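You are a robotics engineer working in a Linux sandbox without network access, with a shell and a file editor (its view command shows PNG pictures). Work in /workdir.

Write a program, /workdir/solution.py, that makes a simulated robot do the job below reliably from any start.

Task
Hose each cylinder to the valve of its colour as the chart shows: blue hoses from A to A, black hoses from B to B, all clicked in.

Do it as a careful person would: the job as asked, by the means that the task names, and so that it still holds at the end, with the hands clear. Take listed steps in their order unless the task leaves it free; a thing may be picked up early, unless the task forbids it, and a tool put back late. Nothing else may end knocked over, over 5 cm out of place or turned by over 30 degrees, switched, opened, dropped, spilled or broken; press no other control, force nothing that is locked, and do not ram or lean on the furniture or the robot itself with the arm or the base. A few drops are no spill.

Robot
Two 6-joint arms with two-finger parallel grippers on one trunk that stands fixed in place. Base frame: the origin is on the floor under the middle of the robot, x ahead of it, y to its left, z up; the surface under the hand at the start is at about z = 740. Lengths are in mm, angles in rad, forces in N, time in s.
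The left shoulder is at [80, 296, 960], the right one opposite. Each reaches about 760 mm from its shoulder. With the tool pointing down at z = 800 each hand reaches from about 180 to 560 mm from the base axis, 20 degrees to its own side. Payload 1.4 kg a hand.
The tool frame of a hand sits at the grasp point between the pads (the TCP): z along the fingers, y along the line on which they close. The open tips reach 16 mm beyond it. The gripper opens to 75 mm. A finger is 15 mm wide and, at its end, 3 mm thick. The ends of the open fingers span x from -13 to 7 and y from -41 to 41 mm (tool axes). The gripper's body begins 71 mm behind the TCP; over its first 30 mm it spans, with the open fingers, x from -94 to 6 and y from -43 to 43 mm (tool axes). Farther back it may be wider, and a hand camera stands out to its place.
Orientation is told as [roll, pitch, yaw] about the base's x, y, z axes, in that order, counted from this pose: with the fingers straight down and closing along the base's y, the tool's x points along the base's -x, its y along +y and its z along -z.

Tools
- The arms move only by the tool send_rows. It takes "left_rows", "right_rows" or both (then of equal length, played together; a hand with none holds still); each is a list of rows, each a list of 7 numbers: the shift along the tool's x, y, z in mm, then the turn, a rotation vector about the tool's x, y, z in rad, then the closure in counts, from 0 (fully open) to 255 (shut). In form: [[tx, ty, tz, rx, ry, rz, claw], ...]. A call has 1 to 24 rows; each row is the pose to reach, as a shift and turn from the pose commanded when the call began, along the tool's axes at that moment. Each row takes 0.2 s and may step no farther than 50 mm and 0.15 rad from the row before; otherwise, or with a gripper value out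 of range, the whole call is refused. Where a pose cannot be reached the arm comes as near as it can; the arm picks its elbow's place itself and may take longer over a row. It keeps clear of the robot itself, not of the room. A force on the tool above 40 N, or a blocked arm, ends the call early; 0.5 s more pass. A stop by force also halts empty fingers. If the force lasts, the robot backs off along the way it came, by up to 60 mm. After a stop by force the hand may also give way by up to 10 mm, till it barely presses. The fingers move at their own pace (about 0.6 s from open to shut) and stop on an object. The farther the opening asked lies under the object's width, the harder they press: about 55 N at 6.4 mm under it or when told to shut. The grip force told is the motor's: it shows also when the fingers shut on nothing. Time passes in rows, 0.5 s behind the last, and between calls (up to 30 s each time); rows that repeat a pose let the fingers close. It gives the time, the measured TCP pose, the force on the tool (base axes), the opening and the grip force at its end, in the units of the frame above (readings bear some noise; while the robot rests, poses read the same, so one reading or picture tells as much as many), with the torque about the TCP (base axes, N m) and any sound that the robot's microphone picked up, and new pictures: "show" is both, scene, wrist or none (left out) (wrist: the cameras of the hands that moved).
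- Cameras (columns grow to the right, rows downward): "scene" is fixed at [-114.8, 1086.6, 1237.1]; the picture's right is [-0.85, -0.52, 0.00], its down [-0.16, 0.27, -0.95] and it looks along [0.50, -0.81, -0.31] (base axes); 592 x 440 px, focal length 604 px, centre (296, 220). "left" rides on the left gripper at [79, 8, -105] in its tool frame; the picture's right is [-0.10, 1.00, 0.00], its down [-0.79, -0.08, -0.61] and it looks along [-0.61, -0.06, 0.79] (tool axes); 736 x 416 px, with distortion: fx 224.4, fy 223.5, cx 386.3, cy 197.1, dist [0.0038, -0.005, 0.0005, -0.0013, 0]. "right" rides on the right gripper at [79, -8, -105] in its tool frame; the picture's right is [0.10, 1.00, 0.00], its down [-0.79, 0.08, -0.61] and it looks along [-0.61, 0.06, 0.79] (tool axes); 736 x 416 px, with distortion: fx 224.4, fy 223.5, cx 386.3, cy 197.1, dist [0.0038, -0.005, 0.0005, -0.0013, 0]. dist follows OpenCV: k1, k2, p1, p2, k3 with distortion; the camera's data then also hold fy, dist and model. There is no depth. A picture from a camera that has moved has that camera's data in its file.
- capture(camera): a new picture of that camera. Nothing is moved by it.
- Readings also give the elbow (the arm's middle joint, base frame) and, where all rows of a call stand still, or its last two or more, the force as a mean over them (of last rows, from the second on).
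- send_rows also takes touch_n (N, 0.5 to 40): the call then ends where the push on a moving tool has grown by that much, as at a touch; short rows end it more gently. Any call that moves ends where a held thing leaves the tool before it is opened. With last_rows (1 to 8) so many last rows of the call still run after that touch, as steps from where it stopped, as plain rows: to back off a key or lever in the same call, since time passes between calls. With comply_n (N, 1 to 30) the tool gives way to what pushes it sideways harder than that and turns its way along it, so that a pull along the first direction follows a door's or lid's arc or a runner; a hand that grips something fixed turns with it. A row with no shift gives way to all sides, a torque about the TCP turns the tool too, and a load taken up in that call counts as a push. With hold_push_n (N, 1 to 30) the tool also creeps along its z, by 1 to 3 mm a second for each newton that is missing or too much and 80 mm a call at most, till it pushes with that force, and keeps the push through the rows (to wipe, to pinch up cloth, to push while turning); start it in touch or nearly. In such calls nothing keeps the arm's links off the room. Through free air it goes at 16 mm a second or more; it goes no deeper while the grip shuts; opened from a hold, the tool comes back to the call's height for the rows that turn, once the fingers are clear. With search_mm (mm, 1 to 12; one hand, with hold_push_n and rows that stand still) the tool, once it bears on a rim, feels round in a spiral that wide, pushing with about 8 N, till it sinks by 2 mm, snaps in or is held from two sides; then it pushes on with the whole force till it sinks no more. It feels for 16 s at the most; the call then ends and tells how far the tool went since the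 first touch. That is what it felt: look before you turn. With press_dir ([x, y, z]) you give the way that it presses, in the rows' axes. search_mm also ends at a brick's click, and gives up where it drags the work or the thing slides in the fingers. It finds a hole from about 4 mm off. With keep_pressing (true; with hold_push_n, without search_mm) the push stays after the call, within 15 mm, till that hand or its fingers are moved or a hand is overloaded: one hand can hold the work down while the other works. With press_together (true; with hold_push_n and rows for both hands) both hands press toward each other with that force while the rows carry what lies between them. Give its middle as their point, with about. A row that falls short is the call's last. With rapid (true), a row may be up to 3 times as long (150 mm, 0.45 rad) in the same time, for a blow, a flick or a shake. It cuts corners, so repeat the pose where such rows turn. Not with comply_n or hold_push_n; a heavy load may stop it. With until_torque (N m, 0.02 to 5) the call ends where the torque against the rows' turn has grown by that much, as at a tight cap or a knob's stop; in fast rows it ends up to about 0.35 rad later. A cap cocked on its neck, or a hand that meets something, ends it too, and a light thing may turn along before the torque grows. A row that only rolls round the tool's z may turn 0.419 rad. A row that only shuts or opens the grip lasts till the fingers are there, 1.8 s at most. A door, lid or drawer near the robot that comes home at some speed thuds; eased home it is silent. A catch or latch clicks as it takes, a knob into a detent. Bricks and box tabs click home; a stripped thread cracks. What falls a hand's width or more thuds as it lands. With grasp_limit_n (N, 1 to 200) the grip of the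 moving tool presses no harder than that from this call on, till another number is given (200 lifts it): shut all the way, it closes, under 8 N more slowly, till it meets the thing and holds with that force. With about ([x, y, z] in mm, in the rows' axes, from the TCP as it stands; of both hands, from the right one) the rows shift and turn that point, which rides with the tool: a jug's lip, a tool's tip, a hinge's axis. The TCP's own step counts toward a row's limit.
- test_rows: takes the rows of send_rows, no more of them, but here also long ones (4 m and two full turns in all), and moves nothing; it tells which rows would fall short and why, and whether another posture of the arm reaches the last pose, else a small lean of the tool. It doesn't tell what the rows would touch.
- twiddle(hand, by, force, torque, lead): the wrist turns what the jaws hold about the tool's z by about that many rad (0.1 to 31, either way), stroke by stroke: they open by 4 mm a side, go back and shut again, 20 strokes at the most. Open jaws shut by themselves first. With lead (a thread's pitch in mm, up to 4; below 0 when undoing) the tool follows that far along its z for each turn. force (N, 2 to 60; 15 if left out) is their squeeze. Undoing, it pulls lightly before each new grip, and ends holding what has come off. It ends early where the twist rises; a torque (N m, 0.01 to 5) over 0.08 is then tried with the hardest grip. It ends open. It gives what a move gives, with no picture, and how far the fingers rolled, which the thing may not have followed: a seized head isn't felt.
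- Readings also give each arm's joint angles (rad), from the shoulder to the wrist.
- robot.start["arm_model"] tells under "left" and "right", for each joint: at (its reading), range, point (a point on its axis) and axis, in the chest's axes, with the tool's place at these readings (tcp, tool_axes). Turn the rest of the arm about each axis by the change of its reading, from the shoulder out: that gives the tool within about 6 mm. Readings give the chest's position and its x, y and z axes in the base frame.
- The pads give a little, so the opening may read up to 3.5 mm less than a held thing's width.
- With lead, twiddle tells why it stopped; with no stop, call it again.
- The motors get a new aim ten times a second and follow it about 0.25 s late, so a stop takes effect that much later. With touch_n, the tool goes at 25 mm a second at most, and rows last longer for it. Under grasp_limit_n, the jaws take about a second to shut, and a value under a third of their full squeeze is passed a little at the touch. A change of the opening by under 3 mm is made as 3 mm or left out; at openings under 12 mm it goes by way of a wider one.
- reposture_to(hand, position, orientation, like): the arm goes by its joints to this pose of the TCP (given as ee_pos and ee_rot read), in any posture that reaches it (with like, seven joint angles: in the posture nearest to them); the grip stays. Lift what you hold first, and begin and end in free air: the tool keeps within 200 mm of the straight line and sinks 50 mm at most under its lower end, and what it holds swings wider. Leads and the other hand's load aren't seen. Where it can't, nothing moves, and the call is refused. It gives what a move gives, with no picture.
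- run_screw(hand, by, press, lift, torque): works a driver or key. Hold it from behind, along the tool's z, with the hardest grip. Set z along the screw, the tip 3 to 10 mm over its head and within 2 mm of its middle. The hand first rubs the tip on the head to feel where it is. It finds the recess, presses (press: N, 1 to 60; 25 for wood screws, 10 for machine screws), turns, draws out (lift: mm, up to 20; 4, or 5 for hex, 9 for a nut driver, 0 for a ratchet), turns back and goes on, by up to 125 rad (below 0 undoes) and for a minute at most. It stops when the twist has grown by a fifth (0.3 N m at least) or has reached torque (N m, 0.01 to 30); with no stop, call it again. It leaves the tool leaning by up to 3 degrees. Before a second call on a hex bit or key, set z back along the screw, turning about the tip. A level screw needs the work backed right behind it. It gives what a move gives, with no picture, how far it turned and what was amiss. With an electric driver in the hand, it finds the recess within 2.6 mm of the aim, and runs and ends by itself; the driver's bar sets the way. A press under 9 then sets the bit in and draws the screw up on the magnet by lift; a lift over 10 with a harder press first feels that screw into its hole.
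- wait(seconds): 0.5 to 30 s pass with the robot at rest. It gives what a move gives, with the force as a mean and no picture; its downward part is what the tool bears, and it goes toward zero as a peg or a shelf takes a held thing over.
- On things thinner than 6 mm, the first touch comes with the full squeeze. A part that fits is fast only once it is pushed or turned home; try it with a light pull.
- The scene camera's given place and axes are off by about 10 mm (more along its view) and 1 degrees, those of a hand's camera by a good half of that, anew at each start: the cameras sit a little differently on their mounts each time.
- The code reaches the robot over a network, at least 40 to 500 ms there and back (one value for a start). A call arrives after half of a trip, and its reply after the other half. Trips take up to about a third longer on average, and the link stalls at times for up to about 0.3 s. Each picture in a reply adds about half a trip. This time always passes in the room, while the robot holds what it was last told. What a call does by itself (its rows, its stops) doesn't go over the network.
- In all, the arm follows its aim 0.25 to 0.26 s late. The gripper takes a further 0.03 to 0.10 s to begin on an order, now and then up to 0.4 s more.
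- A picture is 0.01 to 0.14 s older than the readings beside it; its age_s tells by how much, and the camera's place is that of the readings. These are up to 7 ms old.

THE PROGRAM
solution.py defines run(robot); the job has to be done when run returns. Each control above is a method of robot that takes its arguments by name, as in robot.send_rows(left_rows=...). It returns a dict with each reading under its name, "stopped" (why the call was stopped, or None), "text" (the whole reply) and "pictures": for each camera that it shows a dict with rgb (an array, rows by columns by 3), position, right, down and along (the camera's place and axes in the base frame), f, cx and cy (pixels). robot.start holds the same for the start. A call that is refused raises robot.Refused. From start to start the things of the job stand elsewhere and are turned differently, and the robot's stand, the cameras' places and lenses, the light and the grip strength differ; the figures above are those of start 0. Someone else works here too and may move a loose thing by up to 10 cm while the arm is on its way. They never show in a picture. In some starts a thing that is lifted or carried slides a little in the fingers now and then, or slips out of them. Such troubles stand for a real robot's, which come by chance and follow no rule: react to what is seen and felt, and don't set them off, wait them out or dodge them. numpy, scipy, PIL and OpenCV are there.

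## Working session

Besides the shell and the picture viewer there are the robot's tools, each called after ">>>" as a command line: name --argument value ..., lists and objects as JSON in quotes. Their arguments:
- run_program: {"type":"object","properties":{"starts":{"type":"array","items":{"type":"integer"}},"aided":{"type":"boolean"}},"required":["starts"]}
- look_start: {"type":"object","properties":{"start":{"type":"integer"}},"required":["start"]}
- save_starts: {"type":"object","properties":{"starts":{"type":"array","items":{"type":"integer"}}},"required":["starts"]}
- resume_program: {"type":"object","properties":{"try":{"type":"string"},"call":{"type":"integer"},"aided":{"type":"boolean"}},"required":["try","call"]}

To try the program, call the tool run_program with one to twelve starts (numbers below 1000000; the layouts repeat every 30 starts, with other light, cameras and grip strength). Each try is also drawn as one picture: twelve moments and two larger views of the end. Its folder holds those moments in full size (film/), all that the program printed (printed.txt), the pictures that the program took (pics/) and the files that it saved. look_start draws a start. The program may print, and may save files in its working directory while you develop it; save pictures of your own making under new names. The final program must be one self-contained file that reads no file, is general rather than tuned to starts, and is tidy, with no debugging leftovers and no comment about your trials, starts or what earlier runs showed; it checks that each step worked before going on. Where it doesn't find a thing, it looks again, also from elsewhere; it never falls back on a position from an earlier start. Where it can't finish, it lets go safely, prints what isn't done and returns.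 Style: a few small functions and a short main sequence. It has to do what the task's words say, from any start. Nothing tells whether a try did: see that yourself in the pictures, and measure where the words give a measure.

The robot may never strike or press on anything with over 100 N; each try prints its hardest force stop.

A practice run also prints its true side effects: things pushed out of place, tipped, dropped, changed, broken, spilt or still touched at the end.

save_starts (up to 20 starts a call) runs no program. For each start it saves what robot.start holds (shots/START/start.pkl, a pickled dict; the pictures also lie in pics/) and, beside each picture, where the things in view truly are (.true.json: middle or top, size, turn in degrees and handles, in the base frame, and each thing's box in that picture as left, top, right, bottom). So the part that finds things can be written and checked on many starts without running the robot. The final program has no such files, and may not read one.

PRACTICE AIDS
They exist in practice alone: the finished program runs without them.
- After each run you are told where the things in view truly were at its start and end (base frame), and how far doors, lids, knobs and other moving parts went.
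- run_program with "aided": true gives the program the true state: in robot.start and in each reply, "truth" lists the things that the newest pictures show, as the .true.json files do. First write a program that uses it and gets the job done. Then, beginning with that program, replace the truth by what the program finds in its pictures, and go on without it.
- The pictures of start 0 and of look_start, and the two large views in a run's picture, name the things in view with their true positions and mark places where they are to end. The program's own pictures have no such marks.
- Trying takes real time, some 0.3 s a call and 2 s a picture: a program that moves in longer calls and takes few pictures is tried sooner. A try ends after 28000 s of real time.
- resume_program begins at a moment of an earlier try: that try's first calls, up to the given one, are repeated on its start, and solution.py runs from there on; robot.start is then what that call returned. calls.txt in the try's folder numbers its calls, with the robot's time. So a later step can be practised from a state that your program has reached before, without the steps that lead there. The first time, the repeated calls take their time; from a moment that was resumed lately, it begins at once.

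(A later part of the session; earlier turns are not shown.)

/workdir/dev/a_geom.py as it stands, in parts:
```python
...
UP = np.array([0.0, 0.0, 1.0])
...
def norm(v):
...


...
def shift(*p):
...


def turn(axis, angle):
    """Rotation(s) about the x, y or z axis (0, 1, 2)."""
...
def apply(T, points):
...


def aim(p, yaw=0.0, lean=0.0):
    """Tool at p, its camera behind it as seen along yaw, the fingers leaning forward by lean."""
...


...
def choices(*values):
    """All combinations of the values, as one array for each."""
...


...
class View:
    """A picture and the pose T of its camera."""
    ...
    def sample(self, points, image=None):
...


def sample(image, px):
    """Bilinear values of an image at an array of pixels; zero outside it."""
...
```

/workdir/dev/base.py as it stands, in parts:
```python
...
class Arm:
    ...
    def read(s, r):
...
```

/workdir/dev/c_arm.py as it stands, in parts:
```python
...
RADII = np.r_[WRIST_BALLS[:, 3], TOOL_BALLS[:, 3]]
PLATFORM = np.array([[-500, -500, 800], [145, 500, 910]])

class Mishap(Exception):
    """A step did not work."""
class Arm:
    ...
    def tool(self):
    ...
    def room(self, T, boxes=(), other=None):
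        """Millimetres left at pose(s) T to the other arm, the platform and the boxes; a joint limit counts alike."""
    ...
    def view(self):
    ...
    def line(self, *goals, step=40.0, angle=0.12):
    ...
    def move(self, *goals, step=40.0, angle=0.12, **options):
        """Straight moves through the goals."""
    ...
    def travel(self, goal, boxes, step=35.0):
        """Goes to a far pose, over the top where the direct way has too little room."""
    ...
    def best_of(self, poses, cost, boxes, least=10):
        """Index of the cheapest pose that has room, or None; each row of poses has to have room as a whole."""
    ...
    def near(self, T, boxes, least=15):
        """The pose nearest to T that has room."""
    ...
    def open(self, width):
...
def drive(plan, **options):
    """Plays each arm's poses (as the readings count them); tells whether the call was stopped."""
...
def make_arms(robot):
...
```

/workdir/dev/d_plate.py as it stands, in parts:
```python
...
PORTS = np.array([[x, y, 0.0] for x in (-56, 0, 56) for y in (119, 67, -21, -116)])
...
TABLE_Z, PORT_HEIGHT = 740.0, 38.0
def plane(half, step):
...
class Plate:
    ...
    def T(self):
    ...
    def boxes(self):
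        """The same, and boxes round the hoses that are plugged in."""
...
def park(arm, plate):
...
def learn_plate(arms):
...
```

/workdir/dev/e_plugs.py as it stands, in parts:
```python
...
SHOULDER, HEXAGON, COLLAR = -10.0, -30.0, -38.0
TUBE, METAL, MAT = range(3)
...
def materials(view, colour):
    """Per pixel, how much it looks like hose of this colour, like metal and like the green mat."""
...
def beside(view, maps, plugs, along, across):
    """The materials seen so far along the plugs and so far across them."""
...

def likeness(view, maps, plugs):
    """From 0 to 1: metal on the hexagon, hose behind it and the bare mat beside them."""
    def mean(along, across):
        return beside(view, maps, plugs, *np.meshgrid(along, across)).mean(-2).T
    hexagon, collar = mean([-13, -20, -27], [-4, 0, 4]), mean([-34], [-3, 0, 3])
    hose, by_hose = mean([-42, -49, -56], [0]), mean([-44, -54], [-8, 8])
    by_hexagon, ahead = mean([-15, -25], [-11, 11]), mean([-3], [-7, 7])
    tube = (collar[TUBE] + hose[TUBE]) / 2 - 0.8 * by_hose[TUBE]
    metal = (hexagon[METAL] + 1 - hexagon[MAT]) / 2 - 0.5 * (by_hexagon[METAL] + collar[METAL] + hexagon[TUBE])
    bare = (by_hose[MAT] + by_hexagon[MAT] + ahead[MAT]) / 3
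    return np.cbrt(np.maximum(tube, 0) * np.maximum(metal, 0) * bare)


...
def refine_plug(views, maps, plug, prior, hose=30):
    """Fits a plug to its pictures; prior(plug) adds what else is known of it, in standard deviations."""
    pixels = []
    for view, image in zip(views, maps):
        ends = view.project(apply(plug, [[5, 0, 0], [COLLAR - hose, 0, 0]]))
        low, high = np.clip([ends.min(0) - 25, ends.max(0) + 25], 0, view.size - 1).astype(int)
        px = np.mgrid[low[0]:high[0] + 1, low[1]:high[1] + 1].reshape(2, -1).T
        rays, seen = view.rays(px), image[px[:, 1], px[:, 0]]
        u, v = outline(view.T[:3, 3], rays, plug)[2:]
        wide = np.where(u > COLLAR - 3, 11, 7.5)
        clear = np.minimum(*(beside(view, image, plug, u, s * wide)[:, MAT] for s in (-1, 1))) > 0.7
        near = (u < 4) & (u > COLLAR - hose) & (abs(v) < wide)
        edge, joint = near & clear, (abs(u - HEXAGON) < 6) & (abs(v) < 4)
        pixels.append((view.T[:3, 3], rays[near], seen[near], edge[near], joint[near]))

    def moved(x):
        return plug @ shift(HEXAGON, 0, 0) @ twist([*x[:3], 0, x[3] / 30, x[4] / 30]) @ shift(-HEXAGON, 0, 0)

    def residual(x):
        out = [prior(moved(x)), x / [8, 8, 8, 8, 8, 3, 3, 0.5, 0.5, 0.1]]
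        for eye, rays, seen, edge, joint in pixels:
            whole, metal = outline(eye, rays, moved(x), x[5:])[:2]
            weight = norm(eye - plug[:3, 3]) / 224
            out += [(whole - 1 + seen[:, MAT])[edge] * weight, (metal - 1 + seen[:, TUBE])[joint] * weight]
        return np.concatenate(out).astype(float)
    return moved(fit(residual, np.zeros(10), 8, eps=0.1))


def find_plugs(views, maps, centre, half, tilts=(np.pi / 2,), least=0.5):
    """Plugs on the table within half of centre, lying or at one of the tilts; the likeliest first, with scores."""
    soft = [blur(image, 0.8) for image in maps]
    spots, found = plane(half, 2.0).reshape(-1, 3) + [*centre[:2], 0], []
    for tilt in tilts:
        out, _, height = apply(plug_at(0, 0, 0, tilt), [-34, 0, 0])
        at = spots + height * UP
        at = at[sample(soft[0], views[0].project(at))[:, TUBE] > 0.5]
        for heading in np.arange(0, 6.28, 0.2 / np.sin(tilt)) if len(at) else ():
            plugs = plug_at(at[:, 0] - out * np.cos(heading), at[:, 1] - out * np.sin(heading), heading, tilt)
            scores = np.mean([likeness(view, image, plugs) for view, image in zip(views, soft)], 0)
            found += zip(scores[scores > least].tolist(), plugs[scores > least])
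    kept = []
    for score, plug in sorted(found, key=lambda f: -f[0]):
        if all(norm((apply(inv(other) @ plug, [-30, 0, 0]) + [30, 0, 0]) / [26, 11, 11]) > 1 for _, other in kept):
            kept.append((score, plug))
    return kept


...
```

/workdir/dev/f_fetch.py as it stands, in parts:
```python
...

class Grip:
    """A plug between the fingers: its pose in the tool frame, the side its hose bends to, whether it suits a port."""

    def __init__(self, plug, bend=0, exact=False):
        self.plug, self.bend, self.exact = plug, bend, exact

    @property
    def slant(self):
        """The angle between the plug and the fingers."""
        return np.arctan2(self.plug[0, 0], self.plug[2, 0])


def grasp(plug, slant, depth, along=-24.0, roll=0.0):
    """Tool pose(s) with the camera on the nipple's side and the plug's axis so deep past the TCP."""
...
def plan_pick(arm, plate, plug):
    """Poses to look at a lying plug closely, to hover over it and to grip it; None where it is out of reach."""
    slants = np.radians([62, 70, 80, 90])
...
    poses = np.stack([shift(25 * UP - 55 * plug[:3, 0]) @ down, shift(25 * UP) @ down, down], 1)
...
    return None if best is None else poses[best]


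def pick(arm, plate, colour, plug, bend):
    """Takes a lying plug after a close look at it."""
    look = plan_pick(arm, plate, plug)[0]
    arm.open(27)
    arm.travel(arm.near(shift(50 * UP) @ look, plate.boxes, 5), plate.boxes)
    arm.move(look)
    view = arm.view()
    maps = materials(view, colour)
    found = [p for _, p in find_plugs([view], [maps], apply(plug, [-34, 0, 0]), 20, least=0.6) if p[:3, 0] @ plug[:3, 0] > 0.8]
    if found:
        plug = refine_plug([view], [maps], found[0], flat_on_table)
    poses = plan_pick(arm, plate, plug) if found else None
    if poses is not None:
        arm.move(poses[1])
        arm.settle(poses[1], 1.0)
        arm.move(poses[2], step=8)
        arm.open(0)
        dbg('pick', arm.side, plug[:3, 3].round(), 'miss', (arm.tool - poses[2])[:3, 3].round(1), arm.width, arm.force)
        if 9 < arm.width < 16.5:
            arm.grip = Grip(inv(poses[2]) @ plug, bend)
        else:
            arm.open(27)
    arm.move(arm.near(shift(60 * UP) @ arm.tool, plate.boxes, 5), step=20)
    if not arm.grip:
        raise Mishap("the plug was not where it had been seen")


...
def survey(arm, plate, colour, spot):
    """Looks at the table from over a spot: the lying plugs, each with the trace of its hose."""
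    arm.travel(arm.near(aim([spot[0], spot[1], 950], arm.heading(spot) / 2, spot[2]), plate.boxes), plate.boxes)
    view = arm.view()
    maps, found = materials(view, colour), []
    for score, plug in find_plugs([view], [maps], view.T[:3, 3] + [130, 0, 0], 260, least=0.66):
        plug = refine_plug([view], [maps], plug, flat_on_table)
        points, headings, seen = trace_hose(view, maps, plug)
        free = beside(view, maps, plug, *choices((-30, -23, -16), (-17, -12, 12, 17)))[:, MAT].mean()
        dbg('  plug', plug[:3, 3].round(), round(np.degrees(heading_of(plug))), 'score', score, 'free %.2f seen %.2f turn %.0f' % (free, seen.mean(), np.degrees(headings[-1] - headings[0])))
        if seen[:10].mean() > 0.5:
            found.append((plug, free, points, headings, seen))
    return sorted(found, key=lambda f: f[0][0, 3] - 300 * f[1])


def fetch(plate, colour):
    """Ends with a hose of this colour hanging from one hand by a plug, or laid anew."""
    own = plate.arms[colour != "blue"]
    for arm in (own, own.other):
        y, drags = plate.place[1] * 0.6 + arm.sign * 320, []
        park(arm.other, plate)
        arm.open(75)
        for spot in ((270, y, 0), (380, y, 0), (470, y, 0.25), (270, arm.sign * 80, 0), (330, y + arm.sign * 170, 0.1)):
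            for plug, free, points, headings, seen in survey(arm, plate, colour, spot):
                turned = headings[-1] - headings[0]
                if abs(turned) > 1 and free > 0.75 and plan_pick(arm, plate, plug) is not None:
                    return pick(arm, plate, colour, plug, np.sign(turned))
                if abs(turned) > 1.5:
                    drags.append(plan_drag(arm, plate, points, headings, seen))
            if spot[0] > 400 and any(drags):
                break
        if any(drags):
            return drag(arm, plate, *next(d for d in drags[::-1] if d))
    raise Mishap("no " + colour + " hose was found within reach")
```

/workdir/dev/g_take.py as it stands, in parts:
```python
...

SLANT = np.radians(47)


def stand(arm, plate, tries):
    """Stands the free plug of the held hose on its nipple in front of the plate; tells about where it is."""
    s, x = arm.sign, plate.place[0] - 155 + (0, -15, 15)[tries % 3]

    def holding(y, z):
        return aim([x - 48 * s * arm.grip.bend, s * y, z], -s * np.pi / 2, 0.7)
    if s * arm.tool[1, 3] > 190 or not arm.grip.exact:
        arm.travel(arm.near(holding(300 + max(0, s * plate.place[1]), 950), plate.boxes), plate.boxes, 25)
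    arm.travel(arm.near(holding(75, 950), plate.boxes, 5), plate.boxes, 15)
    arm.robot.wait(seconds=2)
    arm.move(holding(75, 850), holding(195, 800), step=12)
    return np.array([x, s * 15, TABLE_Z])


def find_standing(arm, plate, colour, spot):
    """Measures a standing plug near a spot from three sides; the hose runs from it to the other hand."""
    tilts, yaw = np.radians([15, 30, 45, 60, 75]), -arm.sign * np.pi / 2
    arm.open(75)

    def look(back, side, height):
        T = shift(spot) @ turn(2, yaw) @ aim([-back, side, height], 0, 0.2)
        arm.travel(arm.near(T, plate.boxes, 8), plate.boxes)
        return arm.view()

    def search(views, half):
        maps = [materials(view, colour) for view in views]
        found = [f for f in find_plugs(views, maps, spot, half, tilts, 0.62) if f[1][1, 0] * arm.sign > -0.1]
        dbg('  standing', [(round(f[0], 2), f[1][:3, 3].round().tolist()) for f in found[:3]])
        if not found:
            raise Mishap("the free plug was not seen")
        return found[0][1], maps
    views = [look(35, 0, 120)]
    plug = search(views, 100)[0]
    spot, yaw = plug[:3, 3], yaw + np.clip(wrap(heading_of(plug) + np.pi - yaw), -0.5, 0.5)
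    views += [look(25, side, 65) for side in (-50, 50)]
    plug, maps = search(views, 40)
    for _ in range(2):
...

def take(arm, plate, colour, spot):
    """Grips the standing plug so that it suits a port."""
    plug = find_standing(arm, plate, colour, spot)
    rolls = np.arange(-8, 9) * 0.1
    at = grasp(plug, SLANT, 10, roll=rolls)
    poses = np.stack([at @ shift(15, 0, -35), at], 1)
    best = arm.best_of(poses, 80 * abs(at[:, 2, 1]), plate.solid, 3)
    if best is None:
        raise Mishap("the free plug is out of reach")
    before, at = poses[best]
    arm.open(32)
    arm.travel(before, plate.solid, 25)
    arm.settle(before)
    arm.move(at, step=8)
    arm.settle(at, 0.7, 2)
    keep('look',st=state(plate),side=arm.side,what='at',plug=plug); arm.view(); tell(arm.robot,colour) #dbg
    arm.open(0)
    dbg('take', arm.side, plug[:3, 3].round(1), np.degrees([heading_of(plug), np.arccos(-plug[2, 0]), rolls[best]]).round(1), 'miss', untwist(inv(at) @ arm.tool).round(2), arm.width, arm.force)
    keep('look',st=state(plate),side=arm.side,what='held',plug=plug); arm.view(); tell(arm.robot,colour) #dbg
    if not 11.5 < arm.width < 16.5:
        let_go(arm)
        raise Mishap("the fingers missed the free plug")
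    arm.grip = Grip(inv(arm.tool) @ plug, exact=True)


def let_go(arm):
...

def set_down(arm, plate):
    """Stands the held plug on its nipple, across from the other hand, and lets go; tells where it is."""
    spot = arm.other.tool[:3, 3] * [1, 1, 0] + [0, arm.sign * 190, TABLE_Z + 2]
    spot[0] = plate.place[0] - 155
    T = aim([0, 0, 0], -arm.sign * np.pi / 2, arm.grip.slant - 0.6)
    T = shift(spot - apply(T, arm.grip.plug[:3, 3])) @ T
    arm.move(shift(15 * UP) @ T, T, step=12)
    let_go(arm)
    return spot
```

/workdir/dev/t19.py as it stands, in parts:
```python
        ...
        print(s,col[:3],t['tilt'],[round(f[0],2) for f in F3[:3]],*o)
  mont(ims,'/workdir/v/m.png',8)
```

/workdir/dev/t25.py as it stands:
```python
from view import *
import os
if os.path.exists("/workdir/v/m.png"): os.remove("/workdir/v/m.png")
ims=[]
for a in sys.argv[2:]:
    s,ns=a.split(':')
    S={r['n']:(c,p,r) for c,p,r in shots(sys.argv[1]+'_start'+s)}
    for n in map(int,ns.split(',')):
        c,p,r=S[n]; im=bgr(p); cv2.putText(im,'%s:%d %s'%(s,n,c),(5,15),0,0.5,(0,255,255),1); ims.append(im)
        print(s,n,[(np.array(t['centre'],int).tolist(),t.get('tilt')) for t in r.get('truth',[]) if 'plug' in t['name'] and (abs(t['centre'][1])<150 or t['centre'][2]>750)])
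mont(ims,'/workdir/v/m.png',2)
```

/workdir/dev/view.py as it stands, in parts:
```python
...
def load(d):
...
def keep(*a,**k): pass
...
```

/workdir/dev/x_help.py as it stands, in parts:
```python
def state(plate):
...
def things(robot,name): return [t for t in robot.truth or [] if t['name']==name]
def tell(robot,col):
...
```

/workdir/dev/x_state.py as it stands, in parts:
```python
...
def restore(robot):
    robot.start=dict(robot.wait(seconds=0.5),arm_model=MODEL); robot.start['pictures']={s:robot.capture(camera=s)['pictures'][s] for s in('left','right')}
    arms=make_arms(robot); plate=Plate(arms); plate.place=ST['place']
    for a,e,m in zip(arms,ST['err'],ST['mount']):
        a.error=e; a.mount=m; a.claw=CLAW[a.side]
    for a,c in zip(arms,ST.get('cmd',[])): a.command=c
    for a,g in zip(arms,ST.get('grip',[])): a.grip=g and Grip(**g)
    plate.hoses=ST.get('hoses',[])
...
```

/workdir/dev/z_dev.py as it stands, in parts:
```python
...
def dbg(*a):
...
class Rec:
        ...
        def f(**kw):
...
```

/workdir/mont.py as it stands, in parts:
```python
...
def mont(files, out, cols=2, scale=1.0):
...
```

>>> resume_program --try "030_start39" --call 46 --aided true

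```text
start 39: the program ran to its end; ended at 191 s after 88 calls; force stops 0; side effects: none; picture: runs/031_start39/film.png
truly, at the start (base frame, mm): blue air hose middle [323.0, 293.0, 744.0]; blue hose plug middle [280.0, 200.0, 746.0], turned -7.0 degrees; blue hose plug middle [342.0, 192.0, 746.0], turned -7.0 degrees; blue air hose middle [495.0, 290.0, 744.0]; blue hose plug middle [467.0, 191.0, 746.0], turned 1.0 degrees; blue hose plug middle [529.0, 192.0, 746.0], turned 1.0 degrees; blue air hose middle [619.0, 297.0, 744.0]; blue hose plug middle [609.0, 195.0, 746.0], turned 12.0 degrees; blue hose plug middle [670.0, 207.0, 746.0], turned 12.0 degrees; black air hose middle [390.0, -435.0, 744.0]; black hose plug middle [363.0, -335.0, 746.0], turned -3.0 degrees; black hose plug middle [425.0, -338.0, 746.0], turned -3.0 degrees; black air hose middle [469.0, -355.0, 744.0]; black hose plug middle [439.0, -256.0, 746.0], turned 0.0 degrees; black hose plug middle [501.0, -257.0, 746.0], turned 0.0 degrees; black air hose middle [632.0, -377.0, 744.0]
truly, at the end (base frame, mm): blue air hose middle [323.0, 293.0, 744.0]; blue hose plug middle [280.0, 200.0, 746.0], turned -7.0 degrees; blue hose plug middle [342.0, 192.0, 746.0], turned -7.0 degrees; blue air hose middle [495.0, 290.0, 744.0]; blue hose plug middle [467.0, 191.0, 746.0], turned 1.0 degrees; blue hose plug middle [529.0, 192.0, 746.0], turned 1.0 degrees; blue air hose middle [619.0, 297.0, 744.0]; blue hose plug middle [609.0, 195.0, 746.0], turned 12.0 degrees; blue hose plug middle [670.0, 207.0, 746.0], turned 12.0 degrees; black air hose middle [390.0, -435.0, 744.0]; black hose plug middle [363.0, -335.0, 746.0], turned -3.0 degrees; black hose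 plug middle [425.0, -338.0, 746.0], turned -3.0 degrees; black air hose middle [469.0, -355.0, 744.0]; black hose plug middle [439.0, -256.0, 746.0], turned 0.0 degrees; black hose plug middle [501.0, -257.0, 746.0], turned 0.0 degrees; black air hose middle [632.0, -377.0, 744.0]
```

```bash
cd /workdir/runs; cut -c1-200 031_start39/notes.txt
```

```text
[8 91s] 27 0 model 14.0 | -4: z 17.4 lean 0.4 F 4 | -10: z 17.1 lean 0.4 F 6
[12 98s] 27 -25 model 14.0 | -4: z 20.4 lean -24.8 F 3
[14 100s]   >> left hand out of reach, approached as far as the arm can: row 1 (row 1: joint 4 at its end (1 is at the shoulder); short by 7.0 mm and 0.105 rad)
[15 101s]   >> left hand out of reach, approached as far as the arm can: row 2 (row 2: joint 4 at its end (1 is at the shoulder); short by 7.0 mm and 0.035 rad)
[16 102s]   >> left hand out of reach, approached as far as the arm can: row 4 (row 4: joint 4 at its end (1 is at the shoulder); short by 4.0 mm and 0.017 rad)
[17 104s]   >> left hand out of reach, approached as far as the arm can: row 3 (row 3: joint 4 at its end (1 is at the shoulder); short by 4.0 mm and 0.017 rad)
[18 105s]   >> left hand out of reach, approached as far as the arm can: row 3 (row 3: joint 4 at its end (1 is at the shoulder); short by 4.0 mm and 0.017 rad)
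[18 105s] 27 -32 model 14.0 | -4: z 25.7 lean -28.7 F 0 | -10: z 21.1 lean -29.5 F 4 | -16: z 20.7 lean -29.6 F 10
[19 106s]   >> left hand out of reach, approached as far as the arm can: row 1 (row 1: joint 4 at its end (1 is at the shoulder); short by 5.0 mm and 0.017 rad)
[20 107s]   >> left hand out of reach, approached as far as the arm can: row 1 (row 1: joint 4 at its end (1 is at the shoulder); short by 17.0 mm and 0.105 rad)
[21 108s]   >> left hand out of reach, approached as far as the arm can: row 1 (row 1: joint 4 at its end (1 is at the shoulder); short by 4.0 mm and 0.052 rad)
[22 109s]   >> left hand out of reach, approached as far as the arm can: row 4 (row 4: joint 4 at its end (1 is at the shoulder); short by 4.0 mm and 0.07 rad)
[22 109s] 27 -37 model 14.0 | -4: z 21.0 lean -30.7 F 4
[23 110s]   >> left hand out of reach, approached as far as the arm can: row 1 (row 1: joint 4 at its end (1 is at the shoulder); short by 6.0 mm and 0.035 rad)
[24 111s]   >> left hand out of reach, approached as far as the arm can: row 1 (row 1: joint 4 at its end (1 is at the shoulder); short by 16.0 mm and 0.105 rad)
[25 112s]   >> left hand out of reach, approached as far as the arm can: row 1 (row 1: joint 4 at its end (1 is at the shoulder); short by 4.0 mm and 0.052 rad)
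[26 113s]   >> left hand out of reach, approached as far as the arm can: row 2 (row 2: joint 4 at its end (1 is at the shoulder); short by 4.0 mm and 0.052 rad)
[26 113s] 27 -42 model 18.8 | -4: z 21.0 lean -32.6 F 5
[27 114s]   >> left hand out of reach, approached as far as the arm can: row 1 (row 1: joint 4 at its end (1 is at the shoulder); short by 6.0 mm and 0.035 rad)
[28 114s]   >> left hand out of reach, approached as far as the arm can: row 1 (row 1: joint 4 at its end (1 is at the shoulder); short by 16.0 mm and 0.105 rad)
[29 115s]   >> left hand out of reach, approached as far as the arm can: row 1 (row 1: joint 4 at its end (1 is at the shoulder); short by 7.0 mm and 0.052 rad)
[30 116s]   >> left hand out of reach, approached as far as the arm can: row 2 (row 2: joint 4 at its end (1 is at the shoulder); short by 4.0 mm and 0.052 rad)
[30 116s] 27 -48 model 29.7 | -4: z 21.0 lean -35.6 F 2
[31 117s]   >> left hand out of reach, approached as far as the arm can: row 1 (row 1: joint 4 at its end (1 is at the shoulder); short by 7.0 mm and 0.035 rad)
[32 118s]   >> left hand out of reach, approached as far as the arm can: row 1 (row 1: joint 4 at its end (1 is at the shoulder); short by 16.0 mm and 0.122 rad)
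[33 119s]   >> left hand out of reach, approached as far as the arm can: row 1 (row 1: joint 4 at its end (1 is at the shoulder); short by 7.0 mm and 0.052 rad)
[34 120s]   >> left hand out of reach, approached as far as the arm can: row 2 (row 2: joint 4 at its end (1 is at the shoulder); short by 5.0 mm and 0.052 rad)
[34 120s] 27 -55 model 42.1 | -4: z 21.0 lean -38.3 F 1
[35 121s]   >> left hand out of reach, approached as far as the arm can: row 1 (row 1: joint 4 at its end (1 is at the shoulder); short by 8.0 mm and 0.052 rad)
[38 127s] 27 30 model 14.0 | -4: z 17.3 lean 29.3 F 7
[42 133s] 27 45 model 14.0 | -4: z 16.1 lean 44.6 F 7
[46 138s] 27 50 model 14.0 | -4: z 15.8 lean 49.8 F 6
[52 146s] 27 55 model 25.2 | -4: z 18.8 lean 53.8 F 1 | -10: z 15.6 lean 54.1 F 2 | -16: z 14.6 lean 54.5 F 10
[59 156s] 27 60 model 37.9 | -4: z 32.2 lean 59.0 F 0 | -10: z 25.7 lean 59.0 F 2 | -16: z 23.6 lean 59.0 F 6 | -22: z 22.6 lean 58.9 F 12
[66 166s] 27 66 model 53.0 | -4: z 46.3 lean 64.9 F 0 | -10: z 40.1 lean 64.9 F 4 | -16: z 39.5 lean 64.9 F 8 | -22: z 39.2 lean 64.9 F 15
[69 172s]   >> left hand out of reach, approached as far as the arm can: row 14 (row 14: joint 4 at its end (1 is at the shoulder); short by 7.0 mm and 0.07 rad)
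[70 173s]   >> left hand out of reach, approached as far as the arm can: row 1 (row 1: joint 4 at its end (1 is at the shoulder); short by 3.0 mm and 0.035 rad)
[71 175s]   >> left hand out of reach, approached as far as the arm can: row 5 (row 5: joint 4 at its end (1 is at the shoulder); short by 4.0 mm and 0.052 rad)
[71 175s] 13 -32 model 14.0 | -4: z 20.9 lean -25.1 F 3
[72 176s]   >> left hand out of reach, approached as far as the arm can: row 1 (row 1: joint 4 at its end (1 is at the shoulder); short by 5.0 mm and 0.035 rad)
[73 176s]   >> left hand out of reach, approached as far as the arm can: row 1 (row 1: joint 4 at its end (1 is at the shoulder); short by 14.0 mm and 0.105 rad)
[74 177s]   >> left hand out of reach, approached as far as the arm can: row 1 (row 1: joint 4 at its end (1 is at the shoulder); short by 5.0 mm and 0.07 rad)
[75 178s]   >> left hand out of reach, approached as far as the arm can: row 3 (row 3: joint 4 at its end (1 is at the shoulder); short by 3.0 mm and 0.07 rad)
[75 178s] 13 -37 model 14.0 | -4: z 20.6 lean -30.2 F 4
[76 179s]   >> left hand out of reach, approached as far as the arm can: row 1 (row 1: joint 4 at its end (1 is at the shoulder); short by 6.0 mm and 0.035 rad)
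[77 180s]   >> left hand out of reach, approached as far as the arm can: row 1 (row 1: joint 4 at its end (1 is at the shoulder); short by 15.0 mm and 0.105 rad)
[78 181s]   >> left hand out of reach, approached as far as the arm can: row 1 (row 1: joint 4 at its end (1 is at the shoulder); short by 8.0 mm and 0.087 rad)
[79 182s]   >> left hand out of reach, approached as far as the arm can: row 3 (row 3: joint 4 at its end (1 is at the shoulder); short by 3.0 mm and 0.087 rad)
[79 182s] 13 -42 model 18.8 | -4: z 20.7 lean -32.7 F 4
[80 183s]   >> left hand out of reach, approached as far as the arm can: row 1 (row 1: joint 4 at its end (1 is at the shoulder); short by 6.0 mm and 0.035 rad)
[81 184s]   >> left hand out of reach, approached as far as the arm can: row 1 (row 1: joint 4 at its end (1 is at the shoulder); short by 16.0 mm and 0.122 rad)
[82 185s]   >> left hand out of reach, approached as far as the arm can: row 1 (row 1: joint 4 at its end (1 is at the shoulder); short by 6.0 mm and 0.07 rad)
[83 186s]   >> left hand out of reach, approached as far as the arm can: row 2 (row 2: joint 4 at its end (1 is at the shoulder); short by 5.0 mm and 0.07 rad)
[83 186s] 13 -48 model 29.7 | -4: z 20.6 lean -36.6 F 3
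[84 187s]   >> left hand out of reach, approached as far as the arm can: row 1 (row 1: joint 4 at its end (1 is at the shoulder); short by 6.0 mm and 0.035 rad)
[85 188s]   >> left hand out of reach, approached as far as the arm can: row 1 (row 1: joint 4 at its end (1 is at the shoulder); short by 17.0 mm and 0.105 rad)
[86 189s]   >> left hand out of reach, approached as far as the arm can: row 1 (row 1: joint 4 at its end (1 is at the shoulder); short by 8.0 mm and 0.07 rad)
[87 190s]   >> left hand out of reach, approached as far as the arm can: row 2 (row 2: joint 4 at its end (1 is at the shoulder); short by 5.0 mm and 0.052 rad)
[87 190s] 13 -55 model 42.1 | -4: z 22.5 lean -39.0 F 1
[88 191s]   >> left hand out of reach, approached as far as the arm can: row 1 (row 1: joint 4 at its end (1 is at the shoulder); short by 8.0 mm and 0.052 rad)
cpu 1
```

```bash
cd /workdir/dev; cat > e24.py <<'E'
def run(robot):
    plate=restore(robot); L,R=plate.arms
    for A,cases in((R,((6,90),(6,70),(10,70),(10,50),(10,110),(6,110))),(L,((9,-90),(9,-65),(9,-45),(9,-30),(9,-115)))):
      A.open(13)
      for port,yaw in cases:
        p=apply(plate.T,PORTS[port]); T=shift(p+[0,0,19])@turn(2,np.radians(yaw))@aim([-11,0,0],0,np.radians(67))
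        if A.room(T)<0: dbg(port,yaw,'no room',A.room(T)); continue
        A.travel(shift(0,0,70)@T,plate.boxes); o=[]
        A.move(shift(0,0,48)@T,step=10); z0=A.tool[2,3]-48-T[2,3]
        for d in(38,30,22,14,6,-2):
            A.move(shift(0,0,d)@T,step=4); U=A.tool; lean=np.degrees(np.arctan2(-U[2,0],-U[2,2]))
            if U[2,3]-T[2,3]-d-z0>3 or A.force[2]>6: break
        dbg(port,yaw,'d',d,'camera low point over tops %.1f'%(U[2,3]-p[2]-(lean-51)*2.75),'F %.0f'%A.force[2],'tcp %.1f'%(U[2,3]-p[2]))
        if port==6 and yaw==90: L.travel(aim([plate.place[0]-100,-30,900],-0.3,0.2),plate.boxes) if 0 else None; robot.capture(camera='scene')
        A.move(shift(0,0,80)@T,step=15)
      park(A,plate)
E
./build.sh a_geom.py b_kin.py c_arm.py d_plate.py e_plugs.py f_fetch.py g_take.py x_help.py x_state.py e24.py
```

```text
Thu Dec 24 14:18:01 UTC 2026
```

>>> resume_program --try "030_start39" --call 46 --aided true

```text
start 39: the program ran to its end; ended at 208 s after 79 calls; force stops 0; side effects: none; picture: runs/032_start39/film.png
truly, at the start (base frame, mm): blue air hose middle [323.0, 293.0, 744.0]; blue hose plug middle [280.0, 200.0, 746.0], turned -7.0 degrees; blue hose plug middle [342.0, 192.0, 746.0], turned -7.0 degrees; blue air hose middle [495.0, 290.0, 744.0]; blue hose plug middle [467.0, 191.0, 746.0], turned 1.0 degrees; blue hose plug middle [529.0, 192.0, 746.0], turned 1.0 degrees; blue air hose middle [619.0, 297.0, 744.0]; blue hose plug middle [609.0, 195.0, 746.0], turned 12.0 degrees; blue hose plug middle [670.0, 207.0, 746.0], turned 12.0 degrees; black air hose middle [390.0, -435.0, 744.0]; black hose plug middle [363.0, -335.0, 746.0], turned -3.0 degrees; black hose plug middle [425.0, -338.0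, 746.0], turned -3.0 degrees; black air hose middle [469.0, -355.0, 744.0]; black hose plug middle [439.0, -256.0, 746.0], turned 0.0 degrees; black hose plug middle [501.0, -257.0, 746.0], turned 0.0 degrees; black air hose middle [632.0, -377.0, 744.0]
truly, at the end (base frame, mm): blue air hose middle [323.0, 293.0, 744.0]; blue hose plug middle [280.0, 200.0, 746.0], turned -7.0 degrees; blue hose plug middle [342.0, 192.0, 746.0], turned -7.0 degrees; blue air hose middle [495.0, 290.0, 744.0]; blue hose plug middle [467.0, 191.0, 746.0], turned 1.0 degrees; blue hose plug middle [529.0, 192.0, 746.0], turned 1.0 degrees; blue air hose middle [619.0, 297.0, 744.0]; blue hose plug middle [609.0, 195.0, 746.0], turned 12.0 degrees; blue hose plug middle [670.0, 207.0, 746.0], turned 12.0 degrees; black air hose middle [390.0, -435.0, 744.0]; black hose plug middle [363.0, -335.0, 746.0], turned -3.0 degrees; black hose plug middle [425.0, -338.0, 746.0], turned -3.0 degrees; black air hose middle [469.0, -355.0, 744.0]; black hose plug middle [439.0, -256.0, 746.0], turned 0.0 degrees; black hose plug middle [501.0, -257.0, 746.0], turned 0.0 degrees; black air hose middle [632.0, -377.0, 744.0]
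```

```bash
cd /workdir/runs; cut -c1-130 032_start39/notes.txt | head -30; cd ../dev; python3 - <<'E'
from t19 import *
L=load('030_start39'); st=[r for r in L if r.get('tag')=='cal'][0]['st']
ims=[]
S=[(i,r) for i,r in enumerate(L) if r.get('tag')=='sight']
for i,r in (S[1],S[12],S[11]):
    v=View(L[i-1]['pictures'][r['side']],r['T']); top=v.sample(plane(220,0.7))
    im=np.ascontiguousarray(np.uint8(top[::-1,::-1,::-1]))[140:490]; print(r['T'][:3,3].round())
    for y in range(-200,201,50): cv2.putText(im,'|%d'%y,(int(314-y/0.7)-2,12),0,0.4,(0,255,255))
    ims.append(im)
mont(ims,'/workdir/v/m.png',2)
E
```

```text
[11 96s] 6 90 d 6 camera low point over tops -6.8 F 4 tcp 36.8
[20 108s] 6 70 d 6 camera low point over tops -10.0 F 4 tcp 35.8
[28 120s] 10 70 d 6 camera low point over tops -9.2 F 6 tcp 35.0
[35 130s] 10 50 d 14 camera low point over tops 0.7 F 7 tcp 44.9
[36 132s] 10 110 no room -25.26
[43 144s] 6 110 d 6 camera low point over tops -8.7 F 4 tcp 34.8
[54 167s] 9 -90 d -2 camera low point over tops -23.0 F 1 tcp 19.8
[63 181s] 9 -65 d -2 camera low point over tops -24.1 F 2 tcp 21.0
[70 192s] 9 -45 d 14 camera low point over tops -1.1 F 5 tcp 43.6
[77 202s] 9 -30 d 14 camera low point over tops -0.8 F 8 tcp 44.5
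[78 204s] 9 -115 no room -60.0
cpu 1
[-200.  217.  236.]
[ -40. -269.  162.]
[-103. -113.  238.]
```

View /workdir/v/m.png

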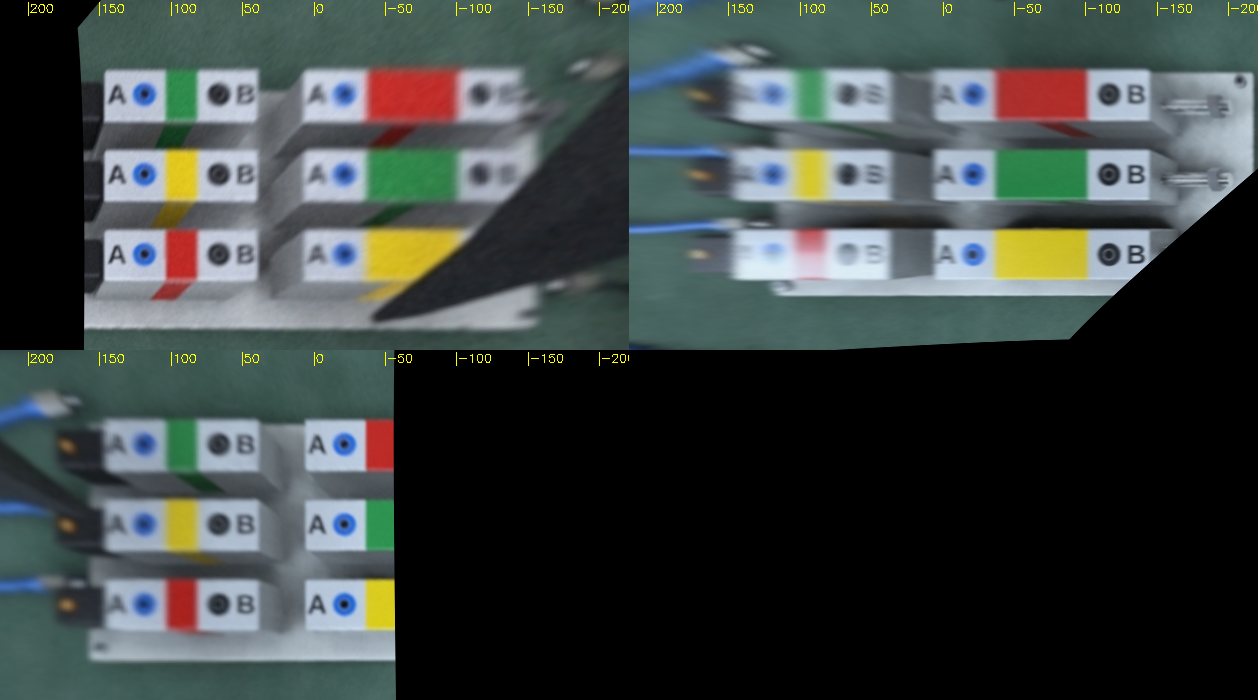

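```bash
cd /workdir/dev; python3 - <<'E'
s=open('f_fetch.py').read()
s=s.replace("""    slants = np.radians([62, 70, 80, 90])
    down = np.array([grasp(plug, a, 16 + (3 * np.cos(a) - 6.8) / np.sin(a), -23) for a in slants])
    poses = np.stack([shift(25 * UP - 55 * plug[:3, 0]) @ down, shift(25 * UP) @ down, down], 1)
    best = arm.best_of(shift(9 * UP) @ poses, 30 * slants, plate.boxes, 8)
    return None if best is None else poses[best]
""","""    down = grasp(plug, SLANT, 16 + (12 * np.cos(SLANT) - 6.8) / np.sin(SLANT), -19)
    poses = np.array([shift(22 * UP - 55 * plug[:3, 0]) @ down, shift(22 * UP) @ down, down])
    return poses if arm.room(poses, plate.boxes[1:]).min() > 6 else None
""")
s=s.replace("arm.move(poses[2], step=8)","arm.move(shift(-5 * UP) @ poses[2], step=8)")
s=s.replace("class Grip:","SLANT = np.radians(53)\n\n\nclass Grip:")
open('f_fetch.py','w').write(s)
s=open('g_take.py').read()
s=s.replace("SLANT = np.radians(47)\n\n\n","")
open('g_take.py','w').write(s)
s=open('c_arm.py').read()
s=s.replace("[145, 500, 910]","[155, 500, 910]")
open('c_arm.py','w').write(s)
E
cat > e25.py <<'E'
def run(robot):
    plate=restore(robot); L,R=plate.arms
    for P,col in((L,'blue'),(R,'black')):
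        Q=P.other; s=P.sign
        fetch(plate,col); keep('picked',st=state(plate)); dbg('PICKED',P.side,P.grip.bend); look(plate,P,col,'held')
        x=plate.place[0]-155
        def H(y,z,lean): return aim([x-30*s*P.grip.bend,s*y,z],-s*np.pi/2,np.radians(lean))
        def say(tag):
            robot.wait(seconds=1.5); keep('look',st=state(plate),side=Q.side,what=tag); Q.view()
            T=[t for t in things(robot,col+' hose plug') if abs(t['centre'][1])<185 and t['centre'][0]<x+100]
            dbg(tag,*[(np.array(t['centre'],int).tolist(),t.get('tilt'),t.get('yaw')) for t in T])
        P.travel(H(300,950,40),plate.boxes,25); P.travel(H(30,900,53),plate.boxes,15)
        Q.open(75); Q.travel(aim([x,-s*110,900],s*np.pi/2,0.45),plate.boxes)
        say('hang53'); P.move(H(30,900,43),step=10); say('hang43'); P.move(H(30,900,53),step=10)
        Q.move(aim([x,-s*70,860],s*np.pi/2,0.25))
        for y,z in((30,820),(30,795),(30,780),(60,780),(90,780),(120,780),(150,780)):
            P.move(H(y,z,53),step=8); say('stand %d %d'%(y,z))
        park(Q,plate); P.move(shift(0,0,150)@P.tool,step=20)
        P.travel(aim([330,s*470,960],s*0.5,0),plate.boxes,20); P.move(aim([330,s*560,780],s*0.5,0),step=20); let_go(P); park(P,plate)
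E
./build.sh a_geom.py b_kin.py c_arm.py d_plate.py e_plugs.py f_fetch.py g_take.py x_help.py x_state.py e25.py
```

```text
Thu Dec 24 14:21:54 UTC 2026
```

>>> resume_program --try "030_start39" --call 46 --aided true

```text
start 39: the program ran to its end; ended at 276 s after 113 calls; force stops 0; side effects: none; picture: runs/033_start39/film.png
truly, at the start (base frame, mm): blue air hose middle [323.0, 293.0, 744.0]; blue hose plug middle [280.0, 200.0, 746.0], turned -7.0 degrees; blue hose plug middle [342.0, 192.0, 746.0], turned -7.0 degrees; blue air hose middle [495.0, 290.0, 744.0]; blue hose plug middle [467.0, 191.0, 746.0], turned 1.0 degrees; blue hose plug middle [529.0, 192.0, 746.0], turned 1.0 degrees; blue air hose middle [619.0, 297.0, 744.0]; blue hose plug middle [609.0, 195.0, 746.0], turned 12.0 degrees; blue hose plug middle [670.0, 207.0, 746.0], turned 12.0 degrees; black air hose middle [390.0, -435.0, 744.0]; black hose plug middle [363.0, -335.0, 746.0], turned -3.0 degrees; black hose plug middle [425.0, -338.0, 746.0], turned -3.0 degrees; black air hose middle [469.0, -355.0, 744.0]; black hose plug middle [439.0, -256.0, 746.0], turned 0.0 degrees; black hose plug middle [501.0, -257.0, 746.0], turned 0.0 degrees; black air hose middle [632.0, -377.0, 744.0]
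truly, at the end (base frame, mm): blue air hose middle [446.0, 596.0, 744.0]; blue hose plug middle [344.0, 551.0, 746.0], turned -46.0 degrees; blue hose plug middle [436.0, 483.0, 746.0], turned -23.0 degrees; blue air hose middle [495.0, 290.0, 744.0]; blue hose plug middle [467.0, 191.0, 746.0], turned 1.0 degrees; blue hose plug middle [529.0, 192.0, 746.0], turned 1.0 degrees; blue air hose middle [619.0, 297.0, 744.0]; blue hose plug middle [609.0, 195.0, 746.0], turned 12.0 degrees; blue hose plug middle [670.0, 207.0, 746.0], turned 12.0 degrees; black air hose middle [407.0, -619.0, 744.0]; black hose plug middle [350.0, -541.0, 747.0], turned 24.0 degrees; black hose plug middle [337.0, -560.0, 750.0], turned 66.0 degrees; black air hose middle [470.0, -355.0, 744.0]; black hose plug middle [428.0, -257.0, 746.0], turned 7.0 degrees; black hose plug middle [501.0, -257.0, 746.0], turned 1.0 degrees; black air hose middle [632.0, -377.0, 744.0]
```

```bash
cd /workdir/runs; cut -c1-150 033_start39/notes.txt | grep -v '  plug'| head -50
```

```text
[16 98s] pick left [270. 187. 747.] miss [-0.  -0.7 -3.4] 13.5 [-0.4 -0.2  0. ]
[17 100s] PICKED left -1.0
[18 100s] look held left [272.5 214.2 815.2] 13.5
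[18 100s]    T ([279, 199, 806], 90)
[25 121s] hang53 ([378, 17, 889], 1, -177.0) ([315, -5, 796], 14, -167.0)
[28 125s] hang43 ([376, 18, 888], 10, -177.0) ([315, -23, 785], 14, -159.0)
[33 133s] stand 30 820 ([376, 14, 810], 0, -177.0) ([310, 5, 758], 15, 176.0)
[36 137s] stand 30 795 ([376, 14, 785], 1, -177.0) ([312, 5, 759], 8, 178.0)
[39 140s] stand 30 780 ([377, 14, 771], 0, -177.0) ([314, 5, 759], 5, 178.0)
[42 144s] stand 60 780 ([376, 44, 766], 1, -177.0) ([313, 10, 758], 19, 180.0)
[45 148s] stand 90 780 ([375, 74, 767], 1, -177.0) ([314, 14, 757], 29, -180.0)
[48 152s] stand 120 780 ([374, 104, 767], 1, -177.0) ([322, 43, 757], 30, -178.0)
[51 156s] stand 150 780 ([376, 134, 768], 1, -177.0) ([327, 79, 757], 29, -179.0)
[70 195s] pick right [ 425. -312.  747.] miss [-2.1  0.9  2.1] 11.9 [-2.1  0.6  2.8]
[71 197s] PICKED right 1.0
[72 197s] look held right [ 427.7 -339.3  817.8] 11.9
[72 197s]    T ([426, -334, 807], 99)
[79 218s] hang53 ([431, 9, 785], 18, -144.0) ([375, -29, 887], 9, -153.0)
[82 221s] hang43 ([417, 40, 764], 15, -132.0) ([373, -30, 885], 18, -154.0)
[87 229s] stand 30 820 ([431, -2, 764], 20, -159.0) ([376, -25, 809], 9, -152.0)
[90 233s] stand 30 795 ([431, -1, 763], 23, -159.0) ([376, -25, 784], 9, -152.0)
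[93 237s] stand 30 780 ([432, 0, 763], 26, -160.0) ([377, -24, 769], 9, -152.0)
[96 241s] stand 60 780 ([427, -6, 765], 5, -156.0) ([375, -54, 765], 9, -152.0)
[99 245s] stand 90 780 ([428, -8, 764], 10, -153.0) ([374, -84, 766], 9, -152.0)
[102 249s] stand 120 780 ([427, -6, 764], 21, -148.0) ([373, -114, 765], 9, -152.0)
[105 253s] stand 150 780 ([426, -2, 762], 36, -150.0) ([371, -145, 766], 9, -152.0)
cpu 3
```

```bash
cd /workdir/dev; python3 t25.py 033 39:25,36,42,45 >/dev/null
```

```text
(no output)
```

View /workdir/v/m.png

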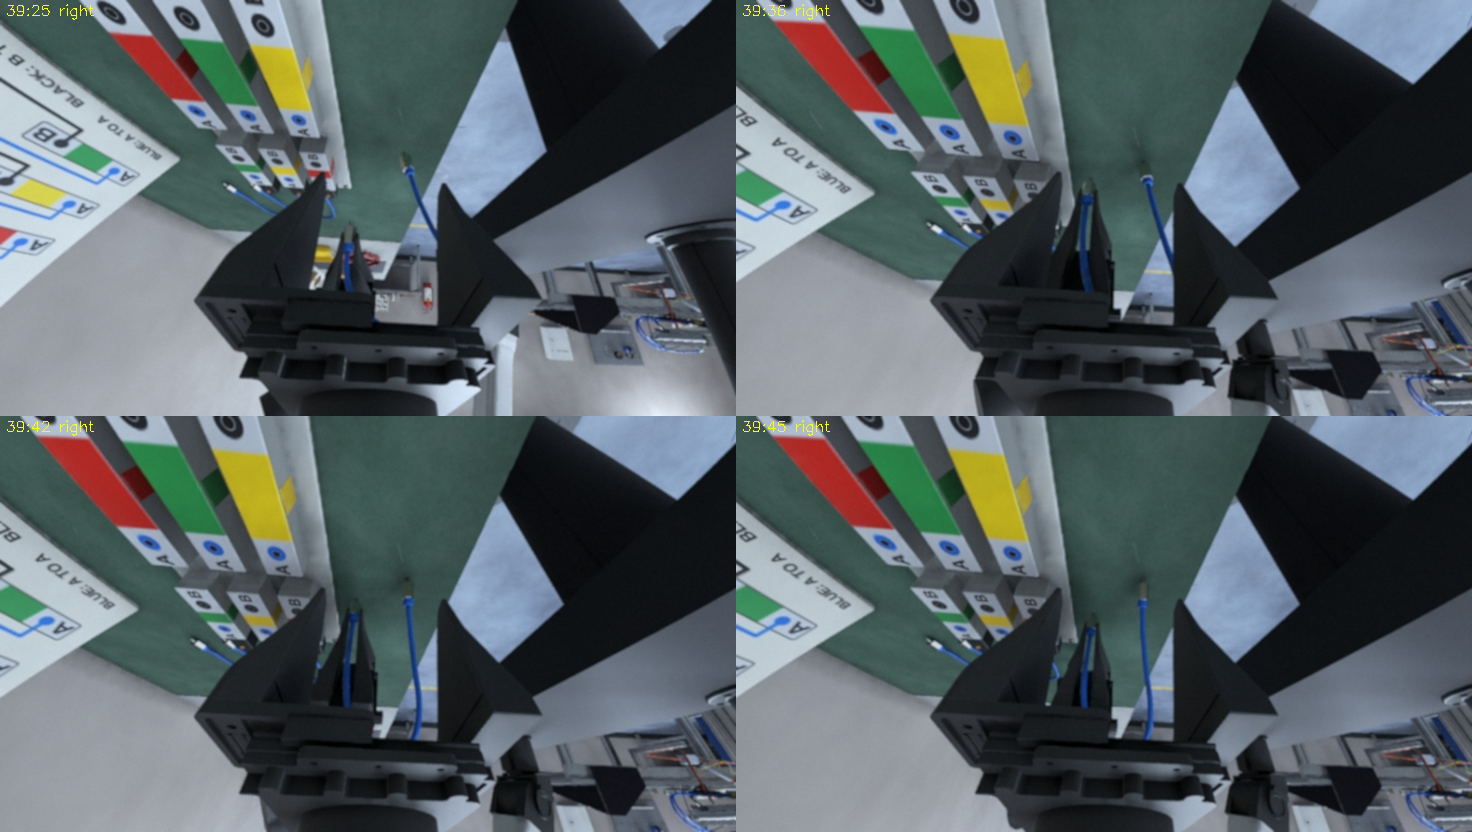

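```bash
cd /workdir/dev; python3 - <<'E'
s=open('f_fetch.py').read()
s=s.replace("free = beside(view, maps, plug, *choices((-30, -23, -16), (-17, -12, 12, 17)))[:, MAT].mean()",
 "free = beside(view, maps, plug, *choices((-18, -30, -42, -54), (-18, -15, -12, 12, 15, 18)))[:, MAT].reshape(6, 4).mean(1).min()")
s=s.replace("arm.open(27)","arm.open(23)").replace("9 < arm.width < 16.5","12.5 < arm.width < 15.5").replace("free > 0.75","free > 0.7")
open('f_fetch.py','w').write(s)
s=open('e_plugs.py').read()
s=s.replace('''def likeness(view, maps, plugs):
    """From 0 to 1: metal on the hexagon, hose behind it and the bare mat beside them."""''','''def likeness(view, maps, plugs, standing):
    """From 0 to 1: metal on the hexagon, hose behind it and the bare mat beside them; standing metal mirrors the mat."""''')
s=s.replace("""    bare = (by_hose""","""    if standing:
        metal = 1 - 0.6 * hexagon[TUBE] - 0.5 * (by_hexagon[METAL] + collar[METAL])
    bare = (by_hose""")
s=s.replace("likeness(view, image, plugs) for","likeness(view, image, plugs, tilt < 1) for")
s=s.replace("edge, joint = near & clear,","edge, joint = near & clear & ((u < HEXAGON - 4) | (plug[2, 0] > -0.5)),")
open('e_plugs.py','w').write(s)
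s=open('g_take.py').read()
a=s.index('def stand('); b=s.index('def take(')
s=s[:a]+'''def stand(arm, plate, tries):
    """Stands the free plug of the held hose on its nipple in front of the plate; tells about where it is."""
    s, side = arm.sign, -arm.sign * arm.grip.bend
    spot = np.array([plate.place[0] - 150 - 30 * side, 0, TABLE_Z])

    def holding(y, z):
        return aim(spot + [62 * side, s * y, z], -s * np.pi / 2, arm.grip.slant)
    if s * arm.tool[1, 3] > 150:
        arm.travel(arm.near(holding(300 + max(0, s * plate.place[1]), 200), plate.boxes), plate.boxes, 25)
    arm.travel(arm.near(holding(30, 165), plate.boxes, 5), plate.boxes, 15)
    arm.robot.wait(seconds=2)
    arm.move(holding(30, 90), holding(50, 60), step=8)
    return spot


def find_standing(arm, plate, colour, spot):
    """Measures the plug that stands near a spot from three sides."""
    arm.open(75)
    views = []
    for yaw in (-0.55, 0.55, 0):
        T = shift(spot) @ turn(2, yaw - arm.sign * np.pi / 2) @ aim([-75, 0, 125], 0, 0.3)
        arm.travel(arm.near(T, plate.boxes, 8), plate.boxes)
        keep('look',st=state(plate),side=arm.side,what='stand',spot=spot) #dbg
        views.append(arm.view())
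    maps = [materials(view, colour) for view in views]
    found = find_plugs(views, maps, spot, 45, np.radians([5, 15, 25, 35]), 0.55)
    dbg('  standing', [(round(f[0], 2), f[1][:3, 3].round().tolist()) for f in found[:3]]); tell(arm.robot, colour)
    if not found:
        raise Mishap("the free plug was not seen")
    plug = found[0][1]
    for _ in range(2):
        plug = refine_plug(views, maps, plug, on_table, 40)
    return plug


'''+s[b:]
a=s.index('    rolls = np.arange'); b=s.index('    arm.open(32)')
s=s[:a]+'''    rolls = np.arange(0, 6.28, 0.1)
    at = grasp(plug, SLANT, 12, roll=rolls)
    poses = np.stack([at @ shift(15, 0, -35), at], 1)
    best = arm.best_of(poses, 100 * norm(at[:, :2, 1] - [arm.sign, 0]), plate.solid, 3)
    if best is None:
        raise Mishap("the free plug is out of reach")
    before, at = poses[best]; dbg('room', arm.room(at, plate.solid), 'axis', plug[:3, 0], 'y', at[:3, 1])
'''+s[b:]
s=s[:s.index('def set_down')].rstrip()+'\n'
open('g_take.py','w').write(s)
E
cat > e26.py <<'E'
def run(robot):
    L,R=arms=make_arms(robot)
    plate=learn_plate(arms)
    keep('cal',st=state(plate)); dbg('plate',plate.place,plate.rms,len(plate.sightings))
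    for col in ('blue','black'):
      try:
        for _ in range(3):
            fetch(plate,col)
            if L.grip or R.grip: break
        P=L if L.grip else R; Q=P.other
        keep('picked',st=state(plate)); dbg('PICKED',P.side,P.grip.bend)
        spot=stand(P,plate,0); keep('stood',st=state(plate)); dbg('STOOD',spot)
        take(Q,plate,col,spot); keep('took',st=state(plate))
        x=plate.place[0]-150
        drive({a:a.line(shift(0,a.sign*20,40)@a.tool,aim([x,a.sign*80,830],-a.sign*1.57,np.radians(43)),step=15) for a in arms})
        for a in arms: look(plate,a,col,'both')
      except Mishap as m: dbg('MISHAP',m)
      hold=[a for a in arms if a.grip]
      if len(hold)==2: let_go(hold.pop(col=='blue'))
      for a in arms:
        if not a.grip: park(a,plate)
      for P in hold:
        s=P.sign; P.move(shift(0,0,150)@P.tool,step=20)
        P.travel(aim([330,s*470,960],s*0.5,0),plate.boxes,20); P.move(aim([330,s*560,780],s*0.5,0),step=20); let_go(P); park(P,plate)
E
./build.sh a_geom.py b_kin.py c_arm.py d_plate.py e_plugs.py f_fetch.py g_take.py x_help.py e26.py
```

```text
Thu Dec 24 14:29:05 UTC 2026
```

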